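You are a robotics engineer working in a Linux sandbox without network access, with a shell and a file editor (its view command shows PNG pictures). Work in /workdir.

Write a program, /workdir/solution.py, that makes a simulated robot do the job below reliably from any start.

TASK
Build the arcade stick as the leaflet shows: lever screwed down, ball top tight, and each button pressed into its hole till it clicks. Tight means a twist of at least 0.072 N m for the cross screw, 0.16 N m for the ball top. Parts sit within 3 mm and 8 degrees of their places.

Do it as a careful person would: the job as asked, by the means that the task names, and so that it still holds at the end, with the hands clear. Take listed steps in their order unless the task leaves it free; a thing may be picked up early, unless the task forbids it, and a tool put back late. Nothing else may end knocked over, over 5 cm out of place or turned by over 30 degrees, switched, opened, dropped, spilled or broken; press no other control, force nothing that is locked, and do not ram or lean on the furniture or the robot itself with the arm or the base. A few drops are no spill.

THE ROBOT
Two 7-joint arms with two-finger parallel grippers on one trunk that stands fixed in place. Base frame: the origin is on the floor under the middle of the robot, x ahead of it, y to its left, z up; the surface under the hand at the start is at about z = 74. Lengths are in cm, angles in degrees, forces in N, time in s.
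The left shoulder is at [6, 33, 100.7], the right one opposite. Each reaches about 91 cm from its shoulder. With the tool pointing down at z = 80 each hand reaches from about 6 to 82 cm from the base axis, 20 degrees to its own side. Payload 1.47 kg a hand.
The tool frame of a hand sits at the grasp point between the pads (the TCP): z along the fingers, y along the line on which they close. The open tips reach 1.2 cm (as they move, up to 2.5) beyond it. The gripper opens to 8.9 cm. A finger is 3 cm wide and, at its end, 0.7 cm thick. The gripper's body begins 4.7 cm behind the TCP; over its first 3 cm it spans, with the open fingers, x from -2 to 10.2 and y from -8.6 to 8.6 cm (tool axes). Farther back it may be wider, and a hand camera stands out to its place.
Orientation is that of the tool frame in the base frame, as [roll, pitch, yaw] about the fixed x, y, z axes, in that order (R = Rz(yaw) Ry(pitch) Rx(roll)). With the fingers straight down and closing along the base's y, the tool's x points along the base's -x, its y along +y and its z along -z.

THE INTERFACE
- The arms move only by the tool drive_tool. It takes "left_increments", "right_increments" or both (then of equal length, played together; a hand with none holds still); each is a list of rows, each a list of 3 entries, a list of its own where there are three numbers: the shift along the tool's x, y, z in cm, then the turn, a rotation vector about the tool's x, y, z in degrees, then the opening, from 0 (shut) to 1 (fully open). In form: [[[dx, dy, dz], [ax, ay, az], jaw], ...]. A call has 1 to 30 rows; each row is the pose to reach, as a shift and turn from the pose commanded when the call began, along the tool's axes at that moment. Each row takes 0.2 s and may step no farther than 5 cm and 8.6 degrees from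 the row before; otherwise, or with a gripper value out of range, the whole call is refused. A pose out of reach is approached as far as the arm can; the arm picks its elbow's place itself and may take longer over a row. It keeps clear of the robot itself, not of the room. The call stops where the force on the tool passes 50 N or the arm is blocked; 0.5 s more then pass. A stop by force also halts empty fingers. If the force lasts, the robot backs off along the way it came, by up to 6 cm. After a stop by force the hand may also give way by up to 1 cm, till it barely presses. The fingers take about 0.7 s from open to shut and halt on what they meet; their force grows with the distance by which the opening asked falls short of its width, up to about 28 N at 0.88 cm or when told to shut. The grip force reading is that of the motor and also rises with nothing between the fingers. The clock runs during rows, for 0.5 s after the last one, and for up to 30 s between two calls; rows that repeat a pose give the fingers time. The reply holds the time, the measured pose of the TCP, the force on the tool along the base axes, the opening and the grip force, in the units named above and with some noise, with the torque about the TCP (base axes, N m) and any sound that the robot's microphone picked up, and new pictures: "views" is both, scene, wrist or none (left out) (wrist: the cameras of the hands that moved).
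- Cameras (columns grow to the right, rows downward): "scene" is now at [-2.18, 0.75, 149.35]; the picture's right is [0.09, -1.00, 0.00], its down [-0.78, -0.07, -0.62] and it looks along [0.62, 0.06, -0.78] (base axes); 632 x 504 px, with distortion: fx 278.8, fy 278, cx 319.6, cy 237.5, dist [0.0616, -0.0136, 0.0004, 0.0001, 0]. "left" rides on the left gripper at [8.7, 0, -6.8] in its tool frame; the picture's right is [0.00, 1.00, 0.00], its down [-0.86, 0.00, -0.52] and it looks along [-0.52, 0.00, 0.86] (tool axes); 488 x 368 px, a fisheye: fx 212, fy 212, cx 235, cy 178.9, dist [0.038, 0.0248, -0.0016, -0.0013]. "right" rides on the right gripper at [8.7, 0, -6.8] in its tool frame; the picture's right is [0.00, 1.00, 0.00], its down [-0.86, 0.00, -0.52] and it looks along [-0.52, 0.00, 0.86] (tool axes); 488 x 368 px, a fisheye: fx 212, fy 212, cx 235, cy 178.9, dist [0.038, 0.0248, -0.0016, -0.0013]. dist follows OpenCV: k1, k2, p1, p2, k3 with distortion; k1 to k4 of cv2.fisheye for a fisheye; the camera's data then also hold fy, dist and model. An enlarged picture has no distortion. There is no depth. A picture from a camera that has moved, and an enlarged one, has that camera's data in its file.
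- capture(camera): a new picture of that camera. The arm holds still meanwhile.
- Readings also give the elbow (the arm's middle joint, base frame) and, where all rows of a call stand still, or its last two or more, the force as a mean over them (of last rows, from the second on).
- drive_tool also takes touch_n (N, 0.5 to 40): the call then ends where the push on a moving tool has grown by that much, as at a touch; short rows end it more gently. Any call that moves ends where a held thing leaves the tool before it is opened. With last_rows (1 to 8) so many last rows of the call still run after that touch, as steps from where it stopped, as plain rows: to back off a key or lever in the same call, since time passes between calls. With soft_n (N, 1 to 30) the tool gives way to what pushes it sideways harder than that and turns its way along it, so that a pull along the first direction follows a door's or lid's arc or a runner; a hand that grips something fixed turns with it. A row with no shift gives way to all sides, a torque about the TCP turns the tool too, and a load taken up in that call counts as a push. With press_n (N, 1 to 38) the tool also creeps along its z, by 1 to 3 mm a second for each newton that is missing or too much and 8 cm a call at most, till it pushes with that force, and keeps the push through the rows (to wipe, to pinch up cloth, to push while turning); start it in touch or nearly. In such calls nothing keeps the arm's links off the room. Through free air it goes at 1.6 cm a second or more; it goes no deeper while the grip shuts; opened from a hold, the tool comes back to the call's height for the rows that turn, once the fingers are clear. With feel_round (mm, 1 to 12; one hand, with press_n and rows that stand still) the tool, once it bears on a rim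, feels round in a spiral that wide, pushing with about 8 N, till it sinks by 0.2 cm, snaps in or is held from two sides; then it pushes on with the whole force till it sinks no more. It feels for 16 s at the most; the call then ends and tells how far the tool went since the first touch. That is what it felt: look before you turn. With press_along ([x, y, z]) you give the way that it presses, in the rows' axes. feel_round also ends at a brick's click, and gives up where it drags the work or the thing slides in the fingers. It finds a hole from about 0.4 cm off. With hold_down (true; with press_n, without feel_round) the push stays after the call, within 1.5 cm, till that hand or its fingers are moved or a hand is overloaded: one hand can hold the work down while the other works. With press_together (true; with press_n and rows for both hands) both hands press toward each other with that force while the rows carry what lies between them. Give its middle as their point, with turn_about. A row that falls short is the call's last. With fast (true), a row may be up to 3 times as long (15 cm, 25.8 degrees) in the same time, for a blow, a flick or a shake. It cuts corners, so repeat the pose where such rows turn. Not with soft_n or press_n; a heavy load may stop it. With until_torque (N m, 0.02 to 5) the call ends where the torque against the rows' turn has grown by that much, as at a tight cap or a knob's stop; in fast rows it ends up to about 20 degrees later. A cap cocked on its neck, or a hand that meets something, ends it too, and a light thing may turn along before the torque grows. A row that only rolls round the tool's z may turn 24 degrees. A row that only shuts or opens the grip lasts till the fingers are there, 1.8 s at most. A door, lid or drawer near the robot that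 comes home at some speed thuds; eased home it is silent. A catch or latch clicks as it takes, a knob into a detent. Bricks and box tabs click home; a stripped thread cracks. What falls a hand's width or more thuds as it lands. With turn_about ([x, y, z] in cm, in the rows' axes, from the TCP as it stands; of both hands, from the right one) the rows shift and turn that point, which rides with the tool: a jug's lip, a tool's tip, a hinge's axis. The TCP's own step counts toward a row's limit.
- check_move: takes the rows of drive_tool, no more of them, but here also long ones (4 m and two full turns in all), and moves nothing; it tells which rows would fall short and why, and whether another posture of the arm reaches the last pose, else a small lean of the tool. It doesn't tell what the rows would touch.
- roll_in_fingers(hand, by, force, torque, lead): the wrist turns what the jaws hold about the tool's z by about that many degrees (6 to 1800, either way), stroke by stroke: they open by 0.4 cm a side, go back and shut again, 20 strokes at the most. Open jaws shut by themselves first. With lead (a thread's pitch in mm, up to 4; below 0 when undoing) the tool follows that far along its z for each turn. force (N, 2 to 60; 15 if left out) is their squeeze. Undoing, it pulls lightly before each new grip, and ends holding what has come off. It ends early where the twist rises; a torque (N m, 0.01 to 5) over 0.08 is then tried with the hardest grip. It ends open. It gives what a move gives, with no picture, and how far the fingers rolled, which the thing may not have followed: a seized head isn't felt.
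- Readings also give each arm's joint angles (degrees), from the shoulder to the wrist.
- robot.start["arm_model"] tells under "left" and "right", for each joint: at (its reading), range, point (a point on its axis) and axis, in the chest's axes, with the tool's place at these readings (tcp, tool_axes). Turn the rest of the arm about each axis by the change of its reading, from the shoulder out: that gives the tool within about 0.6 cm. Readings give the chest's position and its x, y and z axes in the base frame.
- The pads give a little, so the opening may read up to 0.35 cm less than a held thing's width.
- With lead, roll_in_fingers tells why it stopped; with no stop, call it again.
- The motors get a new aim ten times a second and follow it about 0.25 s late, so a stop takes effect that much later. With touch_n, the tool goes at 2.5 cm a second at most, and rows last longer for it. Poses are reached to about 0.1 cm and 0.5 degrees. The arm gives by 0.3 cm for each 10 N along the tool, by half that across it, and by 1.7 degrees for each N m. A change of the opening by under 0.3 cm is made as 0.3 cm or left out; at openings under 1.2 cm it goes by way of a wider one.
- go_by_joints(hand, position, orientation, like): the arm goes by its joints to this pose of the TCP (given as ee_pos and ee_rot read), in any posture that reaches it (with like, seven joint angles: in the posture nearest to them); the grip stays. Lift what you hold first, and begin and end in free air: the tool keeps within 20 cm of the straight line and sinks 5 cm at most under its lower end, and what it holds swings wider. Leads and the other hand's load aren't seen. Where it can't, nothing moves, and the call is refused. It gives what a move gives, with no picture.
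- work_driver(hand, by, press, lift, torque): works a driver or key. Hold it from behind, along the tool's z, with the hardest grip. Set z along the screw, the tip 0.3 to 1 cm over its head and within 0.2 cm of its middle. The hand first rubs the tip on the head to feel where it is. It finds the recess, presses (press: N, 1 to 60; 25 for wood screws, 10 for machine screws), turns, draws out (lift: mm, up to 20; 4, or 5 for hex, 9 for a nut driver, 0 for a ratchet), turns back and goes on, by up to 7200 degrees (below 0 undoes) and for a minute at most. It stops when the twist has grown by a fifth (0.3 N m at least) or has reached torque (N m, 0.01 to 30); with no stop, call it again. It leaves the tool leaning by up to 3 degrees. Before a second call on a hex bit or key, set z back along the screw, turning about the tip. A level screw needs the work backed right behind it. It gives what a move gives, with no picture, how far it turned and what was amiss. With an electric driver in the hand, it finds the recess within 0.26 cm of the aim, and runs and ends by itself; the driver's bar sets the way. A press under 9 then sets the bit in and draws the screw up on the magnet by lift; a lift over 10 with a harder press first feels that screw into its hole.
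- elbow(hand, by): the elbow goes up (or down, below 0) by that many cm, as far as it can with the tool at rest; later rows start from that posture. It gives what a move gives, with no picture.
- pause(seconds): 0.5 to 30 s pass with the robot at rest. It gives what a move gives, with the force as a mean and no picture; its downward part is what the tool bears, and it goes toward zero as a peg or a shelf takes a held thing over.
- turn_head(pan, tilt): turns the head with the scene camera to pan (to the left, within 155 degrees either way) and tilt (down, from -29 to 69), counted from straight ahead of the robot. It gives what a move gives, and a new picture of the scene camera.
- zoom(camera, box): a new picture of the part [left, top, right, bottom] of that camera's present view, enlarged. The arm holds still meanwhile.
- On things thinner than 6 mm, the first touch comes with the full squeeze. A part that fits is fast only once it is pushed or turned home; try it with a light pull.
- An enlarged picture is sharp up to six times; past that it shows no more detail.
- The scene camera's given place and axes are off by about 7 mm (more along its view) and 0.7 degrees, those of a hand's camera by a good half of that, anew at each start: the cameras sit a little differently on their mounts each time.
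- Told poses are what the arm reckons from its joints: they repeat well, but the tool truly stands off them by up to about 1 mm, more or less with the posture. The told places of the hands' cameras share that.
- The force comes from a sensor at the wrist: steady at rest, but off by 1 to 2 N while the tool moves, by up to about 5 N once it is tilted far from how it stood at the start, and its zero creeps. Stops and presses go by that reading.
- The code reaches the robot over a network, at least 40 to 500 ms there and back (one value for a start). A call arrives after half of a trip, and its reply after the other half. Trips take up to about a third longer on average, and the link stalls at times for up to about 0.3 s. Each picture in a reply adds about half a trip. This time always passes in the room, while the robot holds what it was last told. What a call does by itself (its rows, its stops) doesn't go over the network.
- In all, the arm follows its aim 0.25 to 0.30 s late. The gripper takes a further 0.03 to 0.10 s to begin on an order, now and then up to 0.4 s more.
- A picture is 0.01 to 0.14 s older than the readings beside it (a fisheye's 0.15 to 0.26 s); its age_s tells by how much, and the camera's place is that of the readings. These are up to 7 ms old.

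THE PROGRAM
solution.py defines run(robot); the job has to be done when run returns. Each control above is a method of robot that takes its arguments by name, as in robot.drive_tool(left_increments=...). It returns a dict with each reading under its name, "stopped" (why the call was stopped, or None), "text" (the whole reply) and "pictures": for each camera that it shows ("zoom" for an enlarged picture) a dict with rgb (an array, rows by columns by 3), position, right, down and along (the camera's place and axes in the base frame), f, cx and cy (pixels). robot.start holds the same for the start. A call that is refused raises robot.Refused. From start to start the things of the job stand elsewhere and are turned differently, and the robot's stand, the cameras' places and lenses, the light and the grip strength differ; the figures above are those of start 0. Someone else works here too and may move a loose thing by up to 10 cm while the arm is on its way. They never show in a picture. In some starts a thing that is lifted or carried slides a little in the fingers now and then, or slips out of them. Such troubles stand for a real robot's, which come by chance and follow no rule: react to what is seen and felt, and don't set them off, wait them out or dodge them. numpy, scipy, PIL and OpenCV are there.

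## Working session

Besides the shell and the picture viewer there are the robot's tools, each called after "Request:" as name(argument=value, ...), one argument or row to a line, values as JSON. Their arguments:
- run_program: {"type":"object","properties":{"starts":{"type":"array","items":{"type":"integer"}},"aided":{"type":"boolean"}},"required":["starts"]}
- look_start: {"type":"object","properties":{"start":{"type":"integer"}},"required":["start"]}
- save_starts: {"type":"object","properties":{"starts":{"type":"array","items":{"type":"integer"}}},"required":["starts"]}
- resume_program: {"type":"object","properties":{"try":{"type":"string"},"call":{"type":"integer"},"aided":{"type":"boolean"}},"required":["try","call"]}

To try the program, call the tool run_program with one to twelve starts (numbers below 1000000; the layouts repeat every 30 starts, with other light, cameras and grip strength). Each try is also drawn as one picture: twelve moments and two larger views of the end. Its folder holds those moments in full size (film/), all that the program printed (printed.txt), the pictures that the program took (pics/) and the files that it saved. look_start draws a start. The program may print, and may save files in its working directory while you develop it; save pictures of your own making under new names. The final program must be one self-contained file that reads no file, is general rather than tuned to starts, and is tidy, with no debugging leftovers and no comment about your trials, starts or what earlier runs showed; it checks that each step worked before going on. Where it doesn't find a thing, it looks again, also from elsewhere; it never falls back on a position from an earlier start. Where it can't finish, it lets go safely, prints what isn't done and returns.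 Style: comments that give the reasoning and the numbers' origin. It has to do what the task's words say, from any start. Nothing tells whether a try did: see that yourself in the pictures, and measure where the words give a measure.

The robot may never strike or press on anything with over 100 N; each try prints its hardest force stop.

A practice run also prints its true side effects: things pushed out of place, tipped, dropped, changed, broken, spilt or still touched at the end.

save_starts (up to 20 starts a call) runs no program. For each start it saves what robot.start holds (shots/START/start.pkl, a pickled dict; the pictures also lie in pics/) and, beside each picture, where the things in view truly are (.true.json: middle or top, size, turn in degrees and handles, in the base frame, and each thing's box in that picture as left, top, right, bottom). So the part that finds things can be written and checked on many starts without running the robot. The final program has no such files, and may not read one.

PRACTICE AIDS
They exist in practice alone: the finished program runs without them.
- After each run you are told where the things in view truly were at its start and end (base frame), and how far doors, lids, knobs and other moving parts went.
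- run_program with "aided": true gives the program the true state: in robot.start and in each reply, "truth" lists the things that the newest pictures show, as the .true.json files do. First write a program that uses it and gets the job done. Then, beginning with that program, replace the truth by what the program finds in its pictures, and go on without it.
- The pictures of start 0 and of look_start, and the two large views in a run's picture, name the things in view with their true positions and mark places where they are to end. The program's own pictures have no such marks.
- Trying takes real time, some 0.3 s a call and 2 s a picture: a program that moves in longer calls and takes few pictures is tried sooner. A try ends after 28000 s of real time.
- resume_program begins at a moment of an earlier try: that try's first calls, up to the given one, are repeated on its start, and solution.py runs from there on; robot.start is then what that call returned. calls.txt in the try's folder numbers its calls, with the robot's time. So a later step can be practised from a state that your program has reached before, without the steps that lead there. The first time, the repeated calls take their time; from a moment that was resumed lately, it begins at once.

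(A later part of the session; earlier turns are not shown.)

```bash
cd /workdir/dev && cat p7_steps.py
```

```text
# ---------------------------------------------------------------- bringing the case within reach

# The driver stands on the left, and with it in its hand the left arm reaches 66 from its shoulder.
# Pressing a button takes an upright hand, which reaches 72. A little is kept in hand on both.
DRIVING_REACH, PRESSING_REACH = 64.5, 69.5
DRIVER_BERTH = 14       # the hand, turning the ball, sweeps 12 round the lever

# The case is pinched between a side of the square hole and the wall next to it, 1.6 deep.
PINCHES = ([Grip((-8, y, 0), (tip_reach(FULL_OPEN) - 1.6) * UP, FULL_OPEN, 7.26, (0, 180), (0, 8)) for y in (-5.37, 5.37)]
           + [Grip((-12.12, 0, 0), (tip_reach(6.4) - 1.6) * UP, 6.4, 4.76, (90, 270), (0, 8))])


def reach_to_spare(bench, origins, axes):
    """By how much all the work on the case would lie within reach, for each of these places of it."""
    def gaps(points, place):
        return np.linalg.norm((origins[:, None] + np.array(points) @ axes.T - place)[..., :2], axis=2)

    holes = [hole for hole, _ in BUTTON_HOLES.values()]
    nearer = np.minimum(*(gaps(holes, hand.arm.shoulder) for hand in bench.hands))
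    return np.min([DRIVING_REACH - gaps(SCREW_HOLES, bench.left.arm.shoulder).max(1), PRESSING_REACH - nearer.max(1),
                   gaps([SQUARE_HOLE], bench.middle('block'))[:, 0] - DRIVER_BERTH], 0)


def best_pinch(bench, shift, skip):
    """The grip, hand, lean and facing by which the case is best slid by `shift`; None if there is none."""
    best, way = -np.inf, None
    for grip in PINCHES:
        for hand in bench.hands:
            for lean in grip.leans:
                positions, tools = grip.poses(*bench.pose('case'), lean)
                merit = np.min([merits(hand, positions + share * shift, tools, grip.opening, grip.rise, skip=['case', *skip])
                                for share in np.linspace(0, 1, 4)], 0) - lean / 8 + 0.1 * grip.width
                if merit.max() > best:
                    best, way = merit.max(), (grip, hand, lean, merit.argmax())
    return way


def plan_slide(bench):
    """The least slide that brings the case within reach, and the loose parts that lie in its way."""
    origin, axes = bench.pose('case')
    corners = np.array([(1, 1), (1, -1), (-1, 1), (-1, -1)]) * [CASE_LENGTH / 2, CASE_WIDTH / 2]
    rim = np.vstack([rectangle(origin, CASE_LENGTH, CASE_WIDTH, axes, 14)[:, 0], origin + corners @ axes[:, :2].T])
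    shifts = np.array([(x, y, 0) for x in range(-30, 7) for y in range(-20, 21)], float)
    shifts = shifts[(reach_to_spare(bench, origin + shifts, axes) > 1.5) & (shifts[:, 0] + rim[:, 0].min() > 30)]
    swept = rim + np.linspace(0, 1, 12)[:, None, None, None] * shifts[:, None]
    cost, in_way = np.linalg.norm(shifts, axis=1), {}
    for name, blocks in bench.room.items():
        if name != 'case':
            gaps = np.min([block.level_distance(swept).min(2) for block in blocks], 0)
            in_way[name] = gaps.min(0) < np.minimum(2.5, gaps[0] - 0.3)
            cost = cost + np.where(in_way[name], 10 if name in MOVING_GRIPS else np.inf, 0)     # a part to move costs as much as 10 cm
    for k in np.argsort(cost)[:12]:
        names = [name for name in in_way if in_way[name][k]]
        if cost[k] < np.inf and best_pinch(bench, shifts[k], names):
            return shifts[k], names
    return None, []


def bring_case_within_reach(bench):
    for _ in range(3):
        origin, axes = bench.pose('case')
        if reach_to_spare(bench, origin[None], axes)[0] > 0:
            return
        shift, in_way = plan_slide(bench)
        if shift is None:
            return      # the margins are generous, so the work may still go where the case is
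        for name in in_way:
            bench.room['path'] = [Block(origin + share * shift, TABLE, CASE_LENGTH, CASE_WIDTH, bearing(axes[:, 0]), 1.5)
                                  for share in np.linspace(0, 1, 5)]
            try:
                if not shunt(bench, name, bench.nearer_hand(bench.middle(name) + bench.seat(name)[0])):
                    raise Failed(f'the {name} cannot be moved out of the way of the case')
            finally:
                del bench.room['path']
        way = best_pinch(bench, shift, ())
        if way is None:
            raise Failed('the case cannot be taken hold of')
        grip, hand = way[:2]
        close_on(bench, 'case', *way)
        start = hand.position
        hand.shift(shift, step=0.7)
        origin, axes = bench.pose('case')
        bench.put('case', origin + (hand.position - start) * [1, 1, 0], axes)
        hand.set_opening(grip.opening)
        hand.shift(8 * UP * (level_gap(hand.position, hand.arm.shoulder) < 66) + 4 * UP)
        # The pinch is off the middle, so the case may have turned in it on the way.
        bench.sight(hand, 'case', span=4, focus=bench.seat('lever')[0] + 3 * UP)


# ---------------------------------------------------------------- the leaflet's steps

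def on_case(bench, hand, point):
    """The two functions that `insert` needs for a mouth at this point of the case's frame."""
    def mouth():
        origin, axes = bench.pose('case')
        return origin + axes @ point, axes

    def aim():
        bench.sight(hand, 'case', focus=at_height(mouth()[0], CASE_TOP))
        return mouth()
    return mouth, aim


def fit_part(bench, name, mating, point):
    """Fetches a part and lowers it into the mouth at this point of the case. Returns the hand, still shut."""
    origin, axes = bench.pose('case')
    hand = fetch(bench, name, mating.targets(origin + axes @ point, axes))
    insert(bench, hand, mating, *on_case(bench, hand, point))
    return hand


def leave_seated(bench, hand):
    """Lets a part go, and checks that it has dropped into its seat."""
    name = hand.held.name
    let_go(hand, hand.held.grip.rise)
    hand.set_opening(FULL_OPEN)
    if not bench.confirm(hand, name):
        raise Failed(f'the {name} has not dropped into its place')


def set_lever_in(bench, name):
    # The fingertips stand out 0.65 under the plate, so the lever drops by that much.
    mating = Mating(0, 2.3, 1.6, up=2.5, back=4, yaws=(0, 180), feel=True)
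    leave_seated(bench, fit_part(bench, name, mating, SQUARE_HOLE))


def stand_screw_up(bench, hand):
    """Swings a screw from across the fingers to along them, by leaning its shank on a wall of the case.

    The head stays 0.7 above the case's edge and a little over a shank's radius outside it, while the hand
    turns from a lean of 50 degrees to upright. The screw turns between the pads at about 4 N. A millimetre
    more or less to the wall makes some 10 degrees, and too much can't be undone, so it goes by steps and measures.
    """
    if bench.peer(hand, 'case'):
        bench.sight(hand, 'case')
    walls = [(np.array([side * CASE_LENGTH / 2, along, 0]), 90 - 90 * side) for side in (-1, 1) for along in range(-6, 7, 3)]
    walls += [(np.array([along, side * CASE_WIDTH / 2, 0]), 90 * side) for side in (-1, 1) for along in range(-12, 13, 3)]

    def pose(wall, lean, out, up):
        (point, angle), (origin, axes) = wall, bench.pose('case')
        tool = tool_axes(bearing(axes[:, 0]) + angle, lean)
        return origin + axes @ (point + out * heading(angle)) + up * UP - tool @ head, tool

    head = hand.held.origin + hand.held.axes @ hand.held.grip.point
    merit = np.min([merits(hand, *map(np.array, zip(*(pose(wall, lean, 1.5, 0.7) for wall in walls))), hand.width, 3, skip=['case'])
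                    for lean in (50, 25, 0)], 0)
    merit -= 0.01 * np.array([level_gap(pose(wall, 0, 0, 0)[0], hand.position) for wall in walls])
    best = [walls[k] for k in np.argsort(-merit)[:6] if merit[k] > -np.inf]
    wall = next((wall for wall in best if hand.travel(*pose(wall, 50, 2.5, 3.5), 3)), None)
    if wall is None:
        raise Failed('no wall of the case is free to stand the screw up on')
    held = hand.held

    def slant():
        return math.degrees(math.atan2(held.axes[0, 2], -held.axes[2, 2]))

    for gap in (0.36, 0.17, 0.06, -0.05):       # once at rest it sticks, and the arm gives by 0.2 before it turns again
        head, lean = held.origin + held.axes @ held.grip.point, min(50, slant() - 15)
        hand.move(*pose(wall, lean, 1.6, 2), about=head)
        hand.move(*pose(wall, lean, 1.6, 0.7))
        hand.move(*pose(wall, lean, gap + 0.15, 0.7), step=0.3)
        hand.move(*pose(wall, 0, gap, 0.7), about=head)
        hand.move(*pose(wall, 0, 1.5, 0.7))
        hand.move(*pose(wall, 0, 1.5, 3.5))
        swing = turn([0, slant(), 0])
        held.origin, held.axes = head + swing @ (held.origin - head), swing @ held.axes
        bench.sight_held(hand)
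        if slant() < 12:
            return
    raise Failed('the screw would not stand up in the fingers')


def set_screw_in(bench, name):
    point, (origin, axes) = SEATS[name], bench.pose('case')
    # The screw will be swung by about 75 degrees between the fingers, which the plan has to allow for.
    slanted = np.array([tipped(yaw, 75) for yaw in ALL_ROUND])
    hand = fetch(bench, name, Targets(origin + axes @ point + 0.8 * UP, slanted, 3.5))
    stand_screw_up(bench, hand)
    mouth, sight_case = on_case(bench, hand, point)

    def aim():
        hole, axes = sight_case()
        view = hand.camera.look(hole, 1.5)
        _, hole, _ = search(view, PLATE_HOLE, [(hole, axes)], 0.25, 0.02)
        hole, _, share = settle([view], PLATE_HOLE, hole, axes, 0.1 * LEVEL, [], (0.05, 0.03))
        return (hole, axes) if share > LEAST_SHARE else mouth()

    insert(bench, hand, Mating(-SCREW_LENGTH, 0.75, 0.5, up=1.6, back=0.8), mouth, aim)
    # Let go before it stands on the thread, which is about 0.87 down, it may topple.
    hand.shift(-0.3 * UP, step=0.1, touch_n=3)
    leave_seated(bench, hand)


def drive_screw(bench, name):
    if name not in bench.placed:
        set_screw_in(bench, name)
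    # A screw that stands loose in its hole has the top of its head 0.95 above the plate.
    mating, point = Mating(0, 0, 0, up=1.6, back=0.8, yaws=range(0, 360, 30)), SEATS[name] + 0.95 * UP
    origin, axes = bench.pose('case')
    hand = bench.left if bench.left.held else bench.right if bench.right.held else fetch(
        bench, 'driver', mating.targets(origin + axes @ point, axes))
    for nudge in 2.5 * NUDGES[1:6]:
        position, tool = line_up(bench, hand, mating, *on_case(bench, hand, point))
        position = position + nudge @ [heading(bearing(tool[:, 0]) + a) for a in (0, 90)]
        hand.move(position + 1.2 * UP, tool)
        hand.move(position + 0.7 * UP, tool)
        # The driver's own clutch lets go at 0.3 N m or more, well over the 0.072 that are asked for.
        hand.heard = ''
        reply = hand.read(bench.robot.work_driver(hand=hand.name, by=7200, press=12, lift=4))
        hand.move(at_height(hand.position, position[2] + 2.5), tool)
        if 'twist' in str(reply['stopped']) and 'click' in hand.heard:
            return
    bench.placed.remove(name)       # the bit may have flicked it out, so it has to be looked for
    raise Failed(f'the {name} could not be driven home')


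def put_driver_back(bench):
    for hand in bench.hands:
        if hand.held and hand.held.name == 'driver':
            def mouth():
                origin, axes = bench.pose('block')
                return origin + BLOCK_HEIGHT * UP, axes if axes[:, 1] @ bench.green_side > 0 else turn(180 * UP) @ axes

            def aim():
                bench.sight(hand, 'block')
                return mouth()

            depth = TABLE + BLOCK_HEIGHT - DRIVER_TIP
            insert(bench, hand, Mating(0, depth + 0.1, depth - 0.5, up=2.5, back=2.5, yaws=(0,), force=9), mouth, aim)
            pose = hand.held.pose(hand)
            let_go(hand, 7)
            bench.put('driver', *pose)


SHAFT_TOP = SEATS['lever'] + LEVER_HEIGHT * UP


def put_washer_on(bench, name):
    # It is let go 1.6 above its seat, where leaning fingers still clear the screws' heads.
    leave_seated(bench, fit_part(bench, name, Mating(-0.2, 2.1, 1.4, up=2, back=3, feel=True), SHAFT_TOP))


def grip_ball_on_shaft(bench):
    """Shuts a hand on the ball where the thread begins, which is 0.45 inside its hole. Returns the hand."""
    origin, axes = bench.pose('ball')
    if level_gap(origin, bench.seat('ball')[0]) < 0.5:
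        way = best_way(bench, 'ball', FITTING_GRIPS['ball'], Targets(origin, np.array([tipped(yaw, 0) for yaw in ALL_ROUND]), 1.0))
        if way is None:
            raise Failed('the ball top cannot be reached on the shaft')
        close_on(bench, 'ball', *way)
        return way[1]
    try:
        hand = fit_part(bench, 'ball', Mating(-BALL_FLAT, 0.7, 0.28, up=2, back=3), SHAFT_TOP)
    except WouldNotGoIn:
        # Its hole may lie askew, yet too low to be seen. A quarter turn brings it into view.
        free_hands(bench)
        turn_over(bench, 'ball', bench.nearer_hand(bench.middle('ball')), 85)
        raise
    hand.part_with()
    return hand


def screw_ball_on(bench, name):
    hand = grip_ball_on_shaft(bench)
    bench.forget(name)
    for _ in range(4):
        # 0.16 N m are asked for; the rest covers the error of the wrist's sensor.
        reply = hand.read(bench.robot.roll_in_fingers(hand=hand.name, by=1800, force=15, torque=0.25, lead=1.0))
        if 'twist' in str(reply['stopped']):
            break
    hand.set_opening(5)
    hand.shift(4.5 * UP)
    if 'twist' not in str(reply['stopped']) or not bench.confirm(hand, name):
        raise Failed('the ball top did not screw down')


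def set_button_in(bench, name):
    # Its foot is rounded off by 0.4, so from about that depth on it finds its way. It is let go with the
    # fingertips 1 above the case, over the caps of its neighbours.
    leave_seated(bench, fit_part(bench, name, Mating(0, 0.8, 0.35, up=2, back=3, force=5), BUTTON_HOLES[name][0]))


def press_button(bench, name):
    cap = bench.seat(name)[0] + BUTTON_HEIGHT * UP
    tools = np.array([tool_axes(facing) for facing in ALL_ROUND])
    positions = np.tile(cap + tip_reach(0) * UP, (len(tools), 1))
    options = [(merit - 0.02 * level_gap(hand.position, cap), hand, tool)
               for hand in bench.hands for merit, tool in zip(merits(hand, positions, tools, 0, 3), tools)]
    merit, hand, tool = max(options, key=lambda option: option[0])
    if merit == -np.inf:
        raise Failed(f'the {name} button is out of reach')
    hand.opening, hand.heard = 0, ''
    hand.go(positions[0] + 3 * UP, tool, 3.5)
    hand.lower(positions[0] - 0.5 * UP, tool, slowly=1.2, touch_n=4)
    if not -0.45 < hand.position[2] - positions[0, 2] < 0.7:
        raise Failed(f'the {name} button is not under the fingers')
    # Push fits take up to about 35 N; the arm gives 0.3 cm for 10 N, so the last steps add 4 N each.
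    for force in (15, 26, 33, 38, None, None):
        if 'snap' in hand.heard or 'click' in hand.heard:
            break
        if force:
            hand.hold(6, press_n=force)
        elif hand.force[2] < 42:
            hand.shift(-0.12 * UP)
    hand.shift(3 * UP)
    if 'snap' not in hand.heard and 'click' not in hand.heard:
        raise Failed(f'the {name} button did not click')


# ---------------------------------------------------------------- the whole job

def free_hands(bench):
    """After a mishap: backs off, and puts away whatever is still held."""
    for hand in bench.hands:
        if hand.position[2] < 100:
            hand.shift(4 * UP, touch_n=10)
        if hand.held and abs(hand.width - hand.held.grip.width) > 0.5:
            hand.part_with()
        if hand.held and hand.held.name == 'driver':
            put_driver_back(bench)
        elif hand.held:
            if hand.held.name in SCREWS:
                hand.held.origin, hand.held.axes = hand.held.as_taken       # set on its tip, it lies down by itself
            set_down(bench, hand, resting_places(bench, hand.held.name, hand, hand.held.tilt))


SEATING_STEPS = (set_lever_in, set_screw_in, put_washer_on, set_button_in)


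def mishaps(bench):
    """What a step can end in. A fit that has nothing to go on raises a ValueError."""
    return Failed, ValueError, bench.robot.Refused


def persist(bench, step, *arguments):
    """Does a step. After a mishap it frees the hands, looks the table over again and starts the step anew."""
    mishap = None
    for _ in range(6):
        try:
            if mishap:
                try:
                    free_hands(bench)
                except Failed:
                    bench.survey()
                    free_hands(bench)
                if step != Bench.survey:
                    bench.survey()
            if step in SEATING_STEPS and arguments[0] in bench.placed:
                return None     # it has fallen right into its place
            return step(bench, *arguments)
        except mishaps(bench) as failure:
            mishap = failure
            print(f'Setback: {mishap}.')
    raise mishap


def run(robot):
    bench = Bench(robot)
    steps = [('find the parts', Bench.survey), ('bring the case within reach', bring_case_within_reach),
             ('set the lever in', set_lever_in, 'lever')]
    steps += [(f'set the {name} in', set_screw_in, name) for name in SCREWS]
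    steps += [(f'drive the {name}', drive_screw, name) for name in SCREWS]
    steps += [('put the driver back', put_driver_back), ('put the washer on', put_washer_on, 'washer'),
              ('screw the ball top on', screw_ball_on, 'ball')]
    for name in BUTTON_HOLES:
        steps += [(f'set the {name} button in', set_button_in, name), (f'press the {name} button home', press_button, name)]
    try:
        while steps:
            persist(bench, *steps[0][1:])
            steps.pop(0)
        print('The arcade stick is built.')
    except mishaps(bench):
        print('Not done: ' + '; '.join(step[0] for step in steps) + '.')
        try:
            free_hands(bench)
        except mishaps(bench) as failure:
            print(f'Still in the hand: {failure}.')
    for hand in bench.hands:
        with contextlib.suppress(Failed):
            hand.rest()
```

```bash
cd /workdir/dev && ls && cat dev.sh mk.sh r.sh s.sh && cat ed.py
```

```text
_f.py
_snip.py
_snip2.py
base.py
bfit.py
blob.sh
cal0.pkl
cam.py
dev.sh
ds.py
ed.py
fake.py
geo1.py
geo2.py
geo3.py
kin.py
lay.py
leaflets.pkl
lib.py
lows.py
mk.sh
mkworlds.py
mont.py
ov.py
ov2.py
p1_core.py
p2_view.py
p3_parts.py
p4_find.py
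p5_bench.py
p6_handling.py
p7_steps.py
r.sh
rv.py
s.sh
sim.py
sims.sh
sum.py
t1.py
t2.py
t3.py
t4.py
t5.py
t6.py
t_blob.py
t_dev.py
t_truth.py
test_dump.py
test_find.py
test_plan.py
test_turn.py
undef.py
worlds.pkl
#!/bin/bash
# dev.sh [run_dir step [stop]] -> solution.py with instrumentation; prints the call to resume from
cd /workdir/dev; cat p?_*.py t_dev.py > /workdir/solution.py
if [ -n "$1" ]; then python3 - "$@" <<'P'
import sys,pickle,base64,glob
d=glob.glob(f'/workdir/runs/{sys.argv[1]}*')[0]; k=int(sys.argv[2]); b=open(f'{d}/s{k:02d}.pkl','rb').read()
open('/workdir/solution.py','a').write(f"import base64\nRESUME=({k},pickle.loads(base64.b64decode({base64.b64encode(b)!r})))\nSTOP_AT={sys.argv[3] if len(sys.argv)>3 else 99}\n")
print(d,'call',pickle.loads(b)['calls'])
P
fi
[ -f extra.py ] && cat extra.py >> /workdir/solution.py
python3 undef.py /workdir/solution.py; echo built
#!/bin/bash
cd /workdir/dev; cat "$@" > /workdir/solution.py; python3 -m py_compile /workdir/solution.py && echo ok
#!/bin/bash
# run a snippet from stdin with lib loaded
cd /workdir/dev; (echo "from lib import *"; cat) > _snip.py; python3 _snip.py
#!/bin/bash
cd /workdir/dev; (echo "__name__='x'; exec(open('sim.py').read()); print=_print"; sed -n '/^def why/,$p' fake.py; cat) > _snip2.py; OMP_NUM_THREADS=1 python3 _snip2.py
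def sub(f,a,b,n=1):
    s=open(f).read(); assert s.count(a)>=1,(f,a); open(f,'w').write(s.replace(a,b) if n==0 else s.replace(a,b,n))
def between(f,a,b,new):
    s=open(f).read(); i=s.index(a); j=s.index(b,i) if b else len(s); open(f,'w').write(s[:i]+new+s[j:])
```

```bash
cd /workdir/dev && cat lib.py | head -150; ls /workdir/runs | tail -30; df -h /workdir | tail -1
```

```text
import pickle, sys, glob, os
_src=''.join(open('/workdir/dev/'+f).read() for f in sorted(os.listdir('/workdir/dev')) if f[0]=='p' and f[1].isdigit() and f.endswith('.py'))
exec(compile(_src,'parts','exec'))
from mont import mont
np.set_printoptions(precision=3,suppress=True,linewidth=170)
def draw(view,outline,seen=None,im=None,col=(0,255,0)):
    im=np.ascontiguousarray(view.rgb.astype(np.uint8)[:,:,::-1]) if im is None else im
    u=view.project(outline[:,0] if outline.ndim==3 else outline)
    for k,p in enumerate(u):
        if np.abs(p).max()<5000 and (seen is None or seen[k]): cv2.circle(im,tuple(np.round(p*16).astype(int)),12,col,-1,cv2.LINE_AA,4)
    return im
def loadview(f):
    d,*rest=pickle.load(open(f,'rb')); return (mkview(d),*rest)
def mkview(d):
    v=View.__new__(View); v.floor=0; v.__dict__.update(d); v.rgb=v.rgb.astype(np.float32); v.load=d.get('load',NOTHING); return v
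def bgr(v): return np.ascontiguousarray(np.clip(v.rgb,0,255).astype(np.uint8)[:,:,::-1])
def grid(ims,cols,h,out):
    ims=[cv2.resize(i,(round(i.shape[1]*h/i.shape[0]),h),interpolation=cv2.INTER_AREA) for i in ims]
    w=max(i.shape[1] for i in ims); rows=-(-len(ims)//cols); o=np.zeros((rows*h,cols*w,3),np.uint8)
    for k,i in enumerate(ims): o[k//cols*h:k//cols*h+h,k%cols*w:k%cols*w+i.shape[1]]=i
    cv2.imwrite(out,o)
050_start245
050_start246
050_start247
050_start248
052_start235
053_start235
054_start204
054_start210
054_start221
054_start235
054_start244
054_start249
054_start250
054_start251
054_start252
054_start253
055_start250
056_start250
057_start254
057_start255
057_start256
057_start257
057_start258
057_start259
057_start260
057_start261
057_start262
057_start263
057_start264
057_start265
/dev/vda        252G   13G   69G  16% /
```

```bash
cd /workdir/dev && cat t_dev.py && cat sum.py; cat sim.py | head -120
```

```text
# ================= dev instrumentation (never in the final file)
import sys, pickle, time, traceback, os, functools
np.set_printoptions(precision=2, suppress=True, linewidth=170)
TRUTH = {}; DEV = dict(n=0, calls=0, bench=None, clock=0, last=None, t0=time.time())
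TN = {'case':'arcade stick case','block':'tool block','rack':'screw holder','washer':'dust washer','lever':'joystick lever','ball':'ball top','driver':'electric cross screwdriver',**{n:n+' push button' for n in BUTTON_HOLES}}
TC = {'case':(0.15,0,-2.6),'block':(0,0,3.5),'rack':(0,0,1.65),'washer':(0,0,-.1),'lever':(0,0,3.7),'ball':(0,0,0),'driver':(0,0,15.3),**{n:(0,0,1.57) for n in BUTTON_HOLES},**{n:(0,0,-.48) for n in SCREWS}}
def note(reply):
    t = reply.get('truth') or []
    t = t['things'] if isinstance(t, dict) else t
    for x in t:
        if x['name'] != 'cross screw': TRUTH[x['name']] = x
    if t: TRUTH['screws'] = [x for x in t if x['name'] == 'cross screw'] or TRUTH.get('screws', [])
    DEV['clock'] = reply.get('clock', DEV['clock'])
    return reply
def err(name, o, A):
    c = o + A @ TC[name]
    x = min(TRUTH.get('screws', []), key=lambda s: np.linalg.norm(c - s['centre']), default=None) if name in SCREWS else TRUTH.get(TN[name])
    if not x: return f'at {c}'
    s = f"err {c - x['centre']} tilt {math.degrees(math.acos(min(1, A[2,2]))):.1f}/{x.get('tilt')}"
    if name == 'driver' and 'electric cross screwdriver shaft' in TRUTH and level_gap(TRUTH['electric cross screwdriver shaft']['pivot'], x['centre']) < 2: s += f" tip {o - TRUTH['electric cross screwdriver shaft']['pivot']}"
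    if KINDS[name].period and name not in SCREWS: s += f" yaw {wrap(bearing(A[:,0]) - x['yaw'], KINDS[name].period):.1f}"
    return s
_print = print
def log(*a):
    with open('log.txt', 'a') as f: _print(f"[{DEV['calls']} {DEV['clock']:.0f}s]", *a, file=f)
def print(*a):
    log(*a); text = ' '.join(map(str, a)); _print(text[:90] if 'Traceback' not in text else text[-500:])
    if text.startswith('Setback'):
        if sys.exc_info()[0] not in (None, Failed): log(traceback.format_exc())
        DEV['setbacks'] = DEV.get('setbacks', 0) + 1
        if DEV['setbacks'] >= MOST_SETBACKS: raise SystemExit
MOST_SETBACKS = 4
class Spy:
    def __init__(self, robot): self._r = robot; self.start = robot.start; self.Refused = robot.Refused
    def __getattr__(self, k):
        f = getattr(self._r, k)
        def g(**kw):
            try: r = note(f(**kw))
            except self.Refused as e: log('REFUSED', k, e, kw if k == 'go_by_joints' else '', [h.joints for h in DEV['bench'].hands]); raise
            DEV['calls'] += 1
            st = r.get('stopped')
            if 'out of reach' in r['text'] or 'fall short' in r['text']: log(' short', k, [l for l in r['text'].split('\n') if 'out of reach' in l or 'fall short' in l][0][-150:])
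            if k == 'go_by_joints' and min(h.position[0] for h in DEV['bench'].hands if h.name == kw['hand']) > 31: log(' joints from afar', kw['hand'])
            if k in ('work_driver', 'roll_in_fingers'): log(k, '|', st, '|', r.get('heard'), r.get('turned'), '|', [l for l in r['text'].split('\n') if not l.startswith(('clock','left_','right_','chest','head','heard','stopped','turned'))])
            elif 'feel_round' in kw: log('  feel', [l for l in r['text'].split('\n') if 'first touch' in l], str(st)[28:70])
            elif r.get('heard') or (st and 'as much as was asked' not in st): log('!!', k, st, r.get('heard'))
            return r
        return g
_settle = settle
def settle(views, solid, origin, axes, *a, **k):
    r = _settle(views, solid, origin, axes, *a, **k); DEV['last'] = (views, solid, r, origin); return r
def mark(tag):
    views, solid, (o, A, q), o0 = DEV['last']
    for v in views[:2]:
        im = np.ascontiguousarray(v.rgb.astype(np.uint8)[:, :, ::-1]); out, seen, _ = solid.outline(o, A, v, True)
        for p in v.project(out[seen, 0]):
            if np.abs(p).max() < 5000: cv2.circle(im, tuple(np.round(p * 16).astype(int)), 14, (0, 255, 0), -1, cv2.LINE_AA, 4)
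        DEV['n'] += 1; name = f"{DEV['n']:03d}_{tag.replace(' ', '')}"
        cv2.imwrite(f'm{name}.jpg', im)
        d = dict(v.__dict__); d['rgb'] = d['rgb'].astype(np.uint8)
        pickle.dump((d, o, A, o0, dict(TRUTH)), open(f'v{name}.pkl', 'wb'))
    return f"#{DEV['n']} q {q:.2f}"
def after(owner, fname, fn):
    f = getattr(owner, fname) if owner else globals()[fname]
    @functools.wraps(f)
    def g(*a, **k):
        r = None
        try:
            r = f(*a, **k); return r
        finally:
            try: fn(r, *a, **k)
            except Exception as e: print('log error', fname, repr(e))
    setattr(owner, fname, g) if owner else globals().__setitem__(fname, g)
after(Bench, 'sight', lambda r, b, h, n, *a, **k: log(' sight', h.name[0], n, mark('sight_' + n), err(n, *DEV['last'][2][:2])))
after(Bench, 'sight_held', lambda r, b, h: log(' held', h.held.name, mark('held_' + h.held.name), 'hold', h.held.origin + h.held.axes @ h.held.grip.point, 'z', h.held.axes[:, 2], err(h.held.name, *DEV['last'][2][:2])))
after(Bench, 'seen_seated', lambda r, b, h, n: log(' seat', n, r, 'h', round(DEV['last'][2][0][2] - b.seat(n)[0][2], 2), mark('seat_' + n), err(n, *DEV['last'][2][:2])))
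after(Bench, 'inspect', lambda r, b, n, p, *a, **k: log(' inspect', n, p, r, mark('inspect_' + n), err(n, *DEV['last'][2][:2])))
after(Bench, 'circle_ball', lambda r, b: log(' circle', r, err('ball', *b.poses['ball']), round(bearing(b.poses['ball'][1][:, 2]))))
def _surveyed(r, b):
    bad = []
    for n in KINDS:
        x = TRUTH.get(TN.get(n))
        if n not in b.poses: bad.append(n + ' MISSING')
        elif x and level_gap(b.poses[n][0], x['centre']) > .7: bad.append(n + ' ' + err(n, *b.poses[n]))
    log(' survey', bad)
after(Bench, 'survey', _surveyed)
after(None, 'close_on', lambda r, b, n, g, h, lean, k: log(' grip', n, h.name[0], 'lean', lean, 'reach', round(level_gap(h.position, h.arm.shoulder)), 'w', h.width, 'at', h.position))
after(None, 'plan_slide', lambda r, b: log(' slide', r))
after(None, 'set_down', lambda r, b, h, t: log(' set down', h.position))
after(Hand, 'lower', lambda r, h, p, A, **k: (r or h.held) and log('  lower', 'touch' if r else 'free', 'off', h.position - p, 'F', h.force))
def _rested(r, h):
    if not r:
        log(' REST FAILED', h.name, h.joints, h.position)
        pickle.dump((h.name, h.joints, h.position, h.axes, h.width, h.opening, {k: [b.__dict__ for b in v] for k, v in h.room.items()}), open(f"rest{DEV['calls']}.pkl", 'wb'))
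after(Hand, 'rest', _rested)
after(Hand, 'travel', lambda r, h, p, A, s=0: r and abs(h.joints[4] - h.arm.upright_postures(p[None], A[None])[0][0][4]) > 90 and log(' flipped', h.name, h.joints, h.arm.polar(p, A).round()))
_persist = persist
def persist(bench, step, *a):
    DEV['bench'] = bench
    log('STEP', step.__name__, *a, f"(real {time.time() - DEV['t0']:.0f})")
    state = dict(poses=bench.poses, room={k: [b.__dict__ for b in v] for k, v in bench.room.items() if k == 'leaflet'}, placed=bench.placed, surveys=bench.surveys, green=bench.green_side, calls=DEV['calls'],
                 hands=[(h.opening, h.camera.error, h.camera.mount, h.held and (h.held.name, h.held.origin, h.held.axes)) for h in bench.hands],
                 start={k: v for k, v in bench.robot.start.items() if k in ('arm_model', 'chest position')},
                 lens={k: {a: (b if a != 'rgb' else np.zeros(b.shape[:2] + (0,))) for a, b in p.items()} for k, p in bench.robot.start['pictures'].items()})
    DEV['step'] = DEV.get('step', -1) + 1
    pickle.dump(state, open(f"s{DEV['step']:02d}.pkl", 'wb'))
    if DEV['step'] < RESUME[0]: return
    if DEV['step'] >= STOP_AT: raise SystemExit
    return _persist(bench, step, *a)
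RESUME = (0, None); STOP_AT = 99
_run = run; _init = Bench.__init__
def _revive(self, robot):
    st = RESUME[1]
    if st:
        now = robot.pause(seconds=.5); robot.start = {**now, **st['start'], 'pictures': st['lens']}; DEV['calls'] = st['calls'] + 1
    _init(self, robot)
    if st:
        self.placed, self.surveys, self.green_side = st['placed'], st['surveys'], st.get('green', np.array([1., 0, 0]))
        for n, p in st['poses'].items(): self.put(n, *p)
        d = st['room']['leaflet'][0]; A = turn(bearing(d['axes'][:, 0]) * UP)
        self.room['leaflet'] = [LeafletBlock(at_height(d['centre'] - 10 * A[:, 1], TABLE), A, 0.4)]
        for h, (op, e, m, held) in zip(self.hands, st['hands']):
            h.opening, h.camera.error, h.camera.mount = op, e, m
            h.held = held and Held(held[0], FITTING_GRIPS[held[0]], *held[1:], 0)
Bench.__init__ = _revive
def run(robot):
    note(robot.start)
    try: _run(Spy(robot))
    except SystemExit: pass
    except Exception: print(traceback.format_exc())
    log('END', f"real {time.time() - DEV['t0']:.0f}")
import sys,glob,re,collections
import numpy as np
Q=collections.defaultdict(list); 
for d in sorted(glob.glob(f'/workdir/runs/{sys.argv[1]}*')):
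    L=open(d+'/log.txt').read().split('\n'); out=[]; step=''; tries=0
    def flush():
        if tries>2 or (tries>1 and 'drive' in step): out.append(f'{step}x{tries}')
    for l in L:
        m=re.search(r'STEP (\S+) ?(.*?) ?\(real',l)
        if m: flush(); step=m[1]+(':'+m[2].split()[0] if m[2] else ''); tries=-1 if 'set_screw_in' in l else 0
        if ' held ' in l and '#' in l: tries+=1
        m=re.search(r'\] +(sight [lr]|held|seat|inspect) ((?:first |second )?\w+) .*?#\d+ q (\S+)',l)
        if m:
            n=m[2]; n='screw' if 'screw' in n or n in('first','second') else 'button' if n.split()[0] in 'white grey red yellow green blue orange pink'.split() else n
            Q[m[1].split()[0]+' '+n].append(float(m[3]))
        if re.search(r'Setback|REFUSED|REST FAILED|Traceback|Not done|is built|MISSING|survey \[.[a-z]',l) or ('!!' in l and 'None snap' not in l): flush(); tries=0; out.append('\n   '+l[:150])
    print(d.split('/')[-1],L[-2],' '.join(out))
if len(sys.argv)>2:
    for k,v in sorted(Q.items()): print(f'{k}: n{len(v)} {np.sort(v)[:3]} med {np.median(v):.2f}',end=' | ')
"""Kinematic dry run: real planning, stubbed perception and contact. usage: sim.py mode seed layouts..."""
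exec(open("/workdir/dev/lib.py").read())
import time, traceback, copy
WORLDS=pickle.load(open('/workdir/dev/worlds.pkl','rb'))
ST=pickle.load(open(sorted(glob.glob('/workdir/shots/*/start.pkl'))[0],'rb'))
S=dict()
def say(*a): S['log'].append(f"[{S['robot'].calls}] "+' '.join(map(str,a)))
class Sim:
    class Refused(Exception): pass
    def __init__(s):
        s.start=ST; s.calls=0; s.rows=0; s.state={}
        for n in ('left','right'):
            arm=Arm(ST['arm_model'][n],np.array(ST['chest position'])); s.state[n]=dict(arm=arm,j=np.array(ST[n+'_joint angles'],float),w=FULL_OPEN)
        s.start={**ST,**s.reply()}
    def fk(s,n):
        st=s.state[n]; R,t=st['arm'].links(st['j']); return R[0,6]@st['arm'].tcp+t[0,6],R[0,6]@st['arm'].tool
    def reply(s,**k):
        r=dict(stopped=None,text='',heard='')
        for n,st in s.state.items():
            p,A=s.fk(n); r.update({n+'_ee_pos':p,n+'_ee_rot':Rotation.from_matrix(A).as_euler('xyz',degrees=True),n+'_joint angles':st['j'].copy(),n+'_width':st['w'],n+'_force':np.zeros(3)})
        r.update(k); return r
    def pause(s,**k): s.calls+=1; return s.reply()
    def check_move(s,**k): s.calls+=1; return dict(text='')
    def drive_tool(s,**k):
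        s.calls+=1; n='left' if 'left_increments' in k else 'right'; st=s.state[n]; p,A=s.fk(n); rows=k[n+'_increments']; hand=getattr(S['bench'],n)
        last=np.zeros(3),np.eye(3)
        for d,a,jaw in rows:
            if np.linalg.norm(d-last[0])>5.001 or np.linalg.norm(turn_of(last[1].T@turn(a)))>8.61: raise s.Refused('row too long')
            last=np.array(d),turn(a)
        for d,a,jaw in rows:
            s.rows+=1; goal=p+A@d
            if S.get('press') is not None and goal[2]<S['press'] and 'touch_n' in k: return s.reply(stopped='touch')
            j,short=st['arm'].solve(st['j'],goal,A@turn(a),4)
            if short[0]>.05: j,short=st['arm'].solve(j,goal,A@turn(a),25)
            st['j']=j[0]; st['w']=max(jaw*FULL_OPEN,S['width'].get(n,0))
            if jaw*FULL_OPEN>S['width'].get(n,99)+.3: S['width'].pop(n)
            if short[0]>.4: say('short',n,j[0].round()); return s.reply(text='out of reach')
            if hand.held and hand.held.name not in('driver',) and len(rows)>6 and 'touch_n' not in k and S['rng'].random()<S['slip'] and S['slips']<3 and hand.held.name!='lever':
                S['slips']+=1; s.read_into(hand); drop(hand.held.name,hand.held.pose(hand)[0]); S['width'].pop(n,0); st['w']=0
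                return s.reply(stopped='it has left the tool')
        return s.reply(heard='snap' if 'press_n' in k and 'feel_round' not in k else '')
    def read_into(s,hand): hand.read(s.reply())
    def go_by_joints(s,hand,like,**k): s.calls+=1; s.state[hand]['j']=np.array(like); return s.reply()
    def work_driver(s,**k): s.calls+=1; return s.reply(stopped='twist',heard='click')
    def roll_in_fingers(s,hand,**k): s.calls+=1; S['width'].pop(hand,0); return s.reply(stopped='twist')
def true_room(skip):
    r=Room(); r['leaflet']=[LeafletBlock(*S['world']['leaflet'],0)]
    for n,p in S['world'].items():
        if n in KINDS and n not in skip: r[n]=KINDS[n].blocks(*p)
    return r
def drop(name,place):
    rng,kind=S['rng'],KINDS[name]; room=true_room([name])
    for _ in range(200):
        spread=4 if name in SCREWS or name=='washer' else 8
        p=at_height(place+rng.normal(size=3)*spread,TABLE); gaps={n:min(b.level_distance(p) for b in bs) for n,bs in room.items()}
        on=gaps['case']<-1.5
        if on: p[2]=CASE_TOP; gaps.pop('case')
        if min(gaps.values())>min(kind.size,1.6)+.1 and 30<p[0]<92 and (not on or all(level_gap(p,S['bench'].seat(n)[0])>3 for n in BUTTON_HOLES)): break
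    tilt={'washer':0,'ball':int(rng.choice([0,30,60,90,120,150]))}.get(name, 80 if name in SCREWS else int(rng.choice([0,85,85,85,180,180])))
    S['world'][name]=kind.resting(p,rng.uniform(0,360),tilt); say('DROP',name,p.round(1),tilt)
def shove(name):
    rng,kind=S['rng'],KINDS[name]; room=true_room([name]); o,A=S['world'][name]
    for _ in range(200):
        p=o+heading(rng.uniform(0,360))*rng.uniform(5,10)
        if min(b.level_distance(p) for b in room.blocks())>kind.size+1.5 and min(level_gap(p,h.arm.shoulder) for h in S['bench'].hands)<82 and p[0]>32:
            S['world'][name]=p,turn(rng.uniform(-20,20)*UP)@A; say('SHOVE',name,p.round(1)); return
def look(self,point,radius):
    S['robot'].calls+=2; v=View.__new__(View); v.eye=self.eyes(self.hand.position,self.hand.axes) if self.hand else None; return v
Camera.look=look
def sight(self,hand,name,span=1.0,focus=None):
    S['robot'].calls+=2; self.pose(name)
    if name in MOVING_GRIPS and name!='washer' and S['rng'].random()<S['shove'] and S['shoves']<3: S['shoves']+=1; shove(name)
    if name=='case': S['world']['case']=self.poses['case']
    o,A=S['world'][name]
    if level_gap(o+A@KINDS[name].middle,self.middle(name))>span+.5: raise Failed(f'the {name} is not where it was')
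    if name!='driver' and KINDS[name].nearest_rest(A)%180==0 and not KINDS[name].period or name=='ball': A=self.poses[name][1]
    self.put(name,o,A)
Bench.sight=sight
def sight_held(self,hand): S['robot'].calls+=2
Bench.sight_held=sight_held
def seen_seated(self,hand,name): S['robot'].calls+=2; return level_gap(S['world'][name][0],self.seat(name)[0])<.6
Bench.seen_seated=seen_seated
def inspect(self,name,place,span=1.2):
    self.put(name,*S['world'][name]); hand=self.nearer_hand(place); eye=None; n=0
    while n<2 and self.peer(hand,name,eye): eye=hand.camera.look(0,0).eye; n+=1
    if not n: self.forget(name); say('INSPECT no view',name,place.round(1))
    return n>0
Bench.inspect=inspect
def survey(self):
    if not self.surveys: self.room['unknown']=[Block((50,0),97,60,160),Block((100,0),101,40,160)]
    for h in self.hands:
        if not h.rest(): say('REST FAILED',h.name)
    n=sum(map(len,self.scan(FIRST_SCAN+SECOND_SCAN if self.surveys else FIRST_SCAN).values())); say('survey views',n)
    held=[h.held.name for h in self.hands if h.held]; self.room.pop('unknown',None)
    self.room['leaflet']=[LeafletBlock(*S['world']['leaflet'],.4)]
    for n in KINDS:
        if n not in self.placed and n not in held: self.put(n,*S['world'][n])
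    if 'driver' not in held:
        hand=self.nearer_hand(self.middle('driver'))
        if not self.peer(hand,'driver'): raise Failed('the driver cannot be looked at')
        self.green_side=self.pose('driver')[1][:,1]
    self.surveys+=1
    for n in KINDS:
        if n not in self.placed and n not in held and (n in SCREWS+('red','ball') or tilt_of(S['world'][n][1])>30): self.inspect(n,self.middle(n))
Bench.survey=survey
def ball_axes(looks): return S['world']['ball'][1] if tilt_of(S['world']['ball'][1])>25 else np.eye(3)
def search(view,solid,poses,*a): return 1,*poses[0]
def settle(views,solid,o,A,*a): return o,A,1
_close=close_on
def close_on(bench,name,grip,hand,lean,k):
    so=hand.set_opening
    def shut(w):
        if w==0: S['width'][hand.name]=grip.width
        return so(w)
    hand.set_opening=shut
    try: _close(bench,name,grip,hand,lean,k)
    except NoWay: say('noway',name,hand.name,lean,hand.arm.polar(*bench.gripped[-1]).round()); dump('noway'); raise
    finally: del hand.set_opening
    say('grip',name,hand.name[0],'lean',lean,'reach',round(level_gap(hand.position,hand.arm.shoulder)))
_part=Hand.part_with
```

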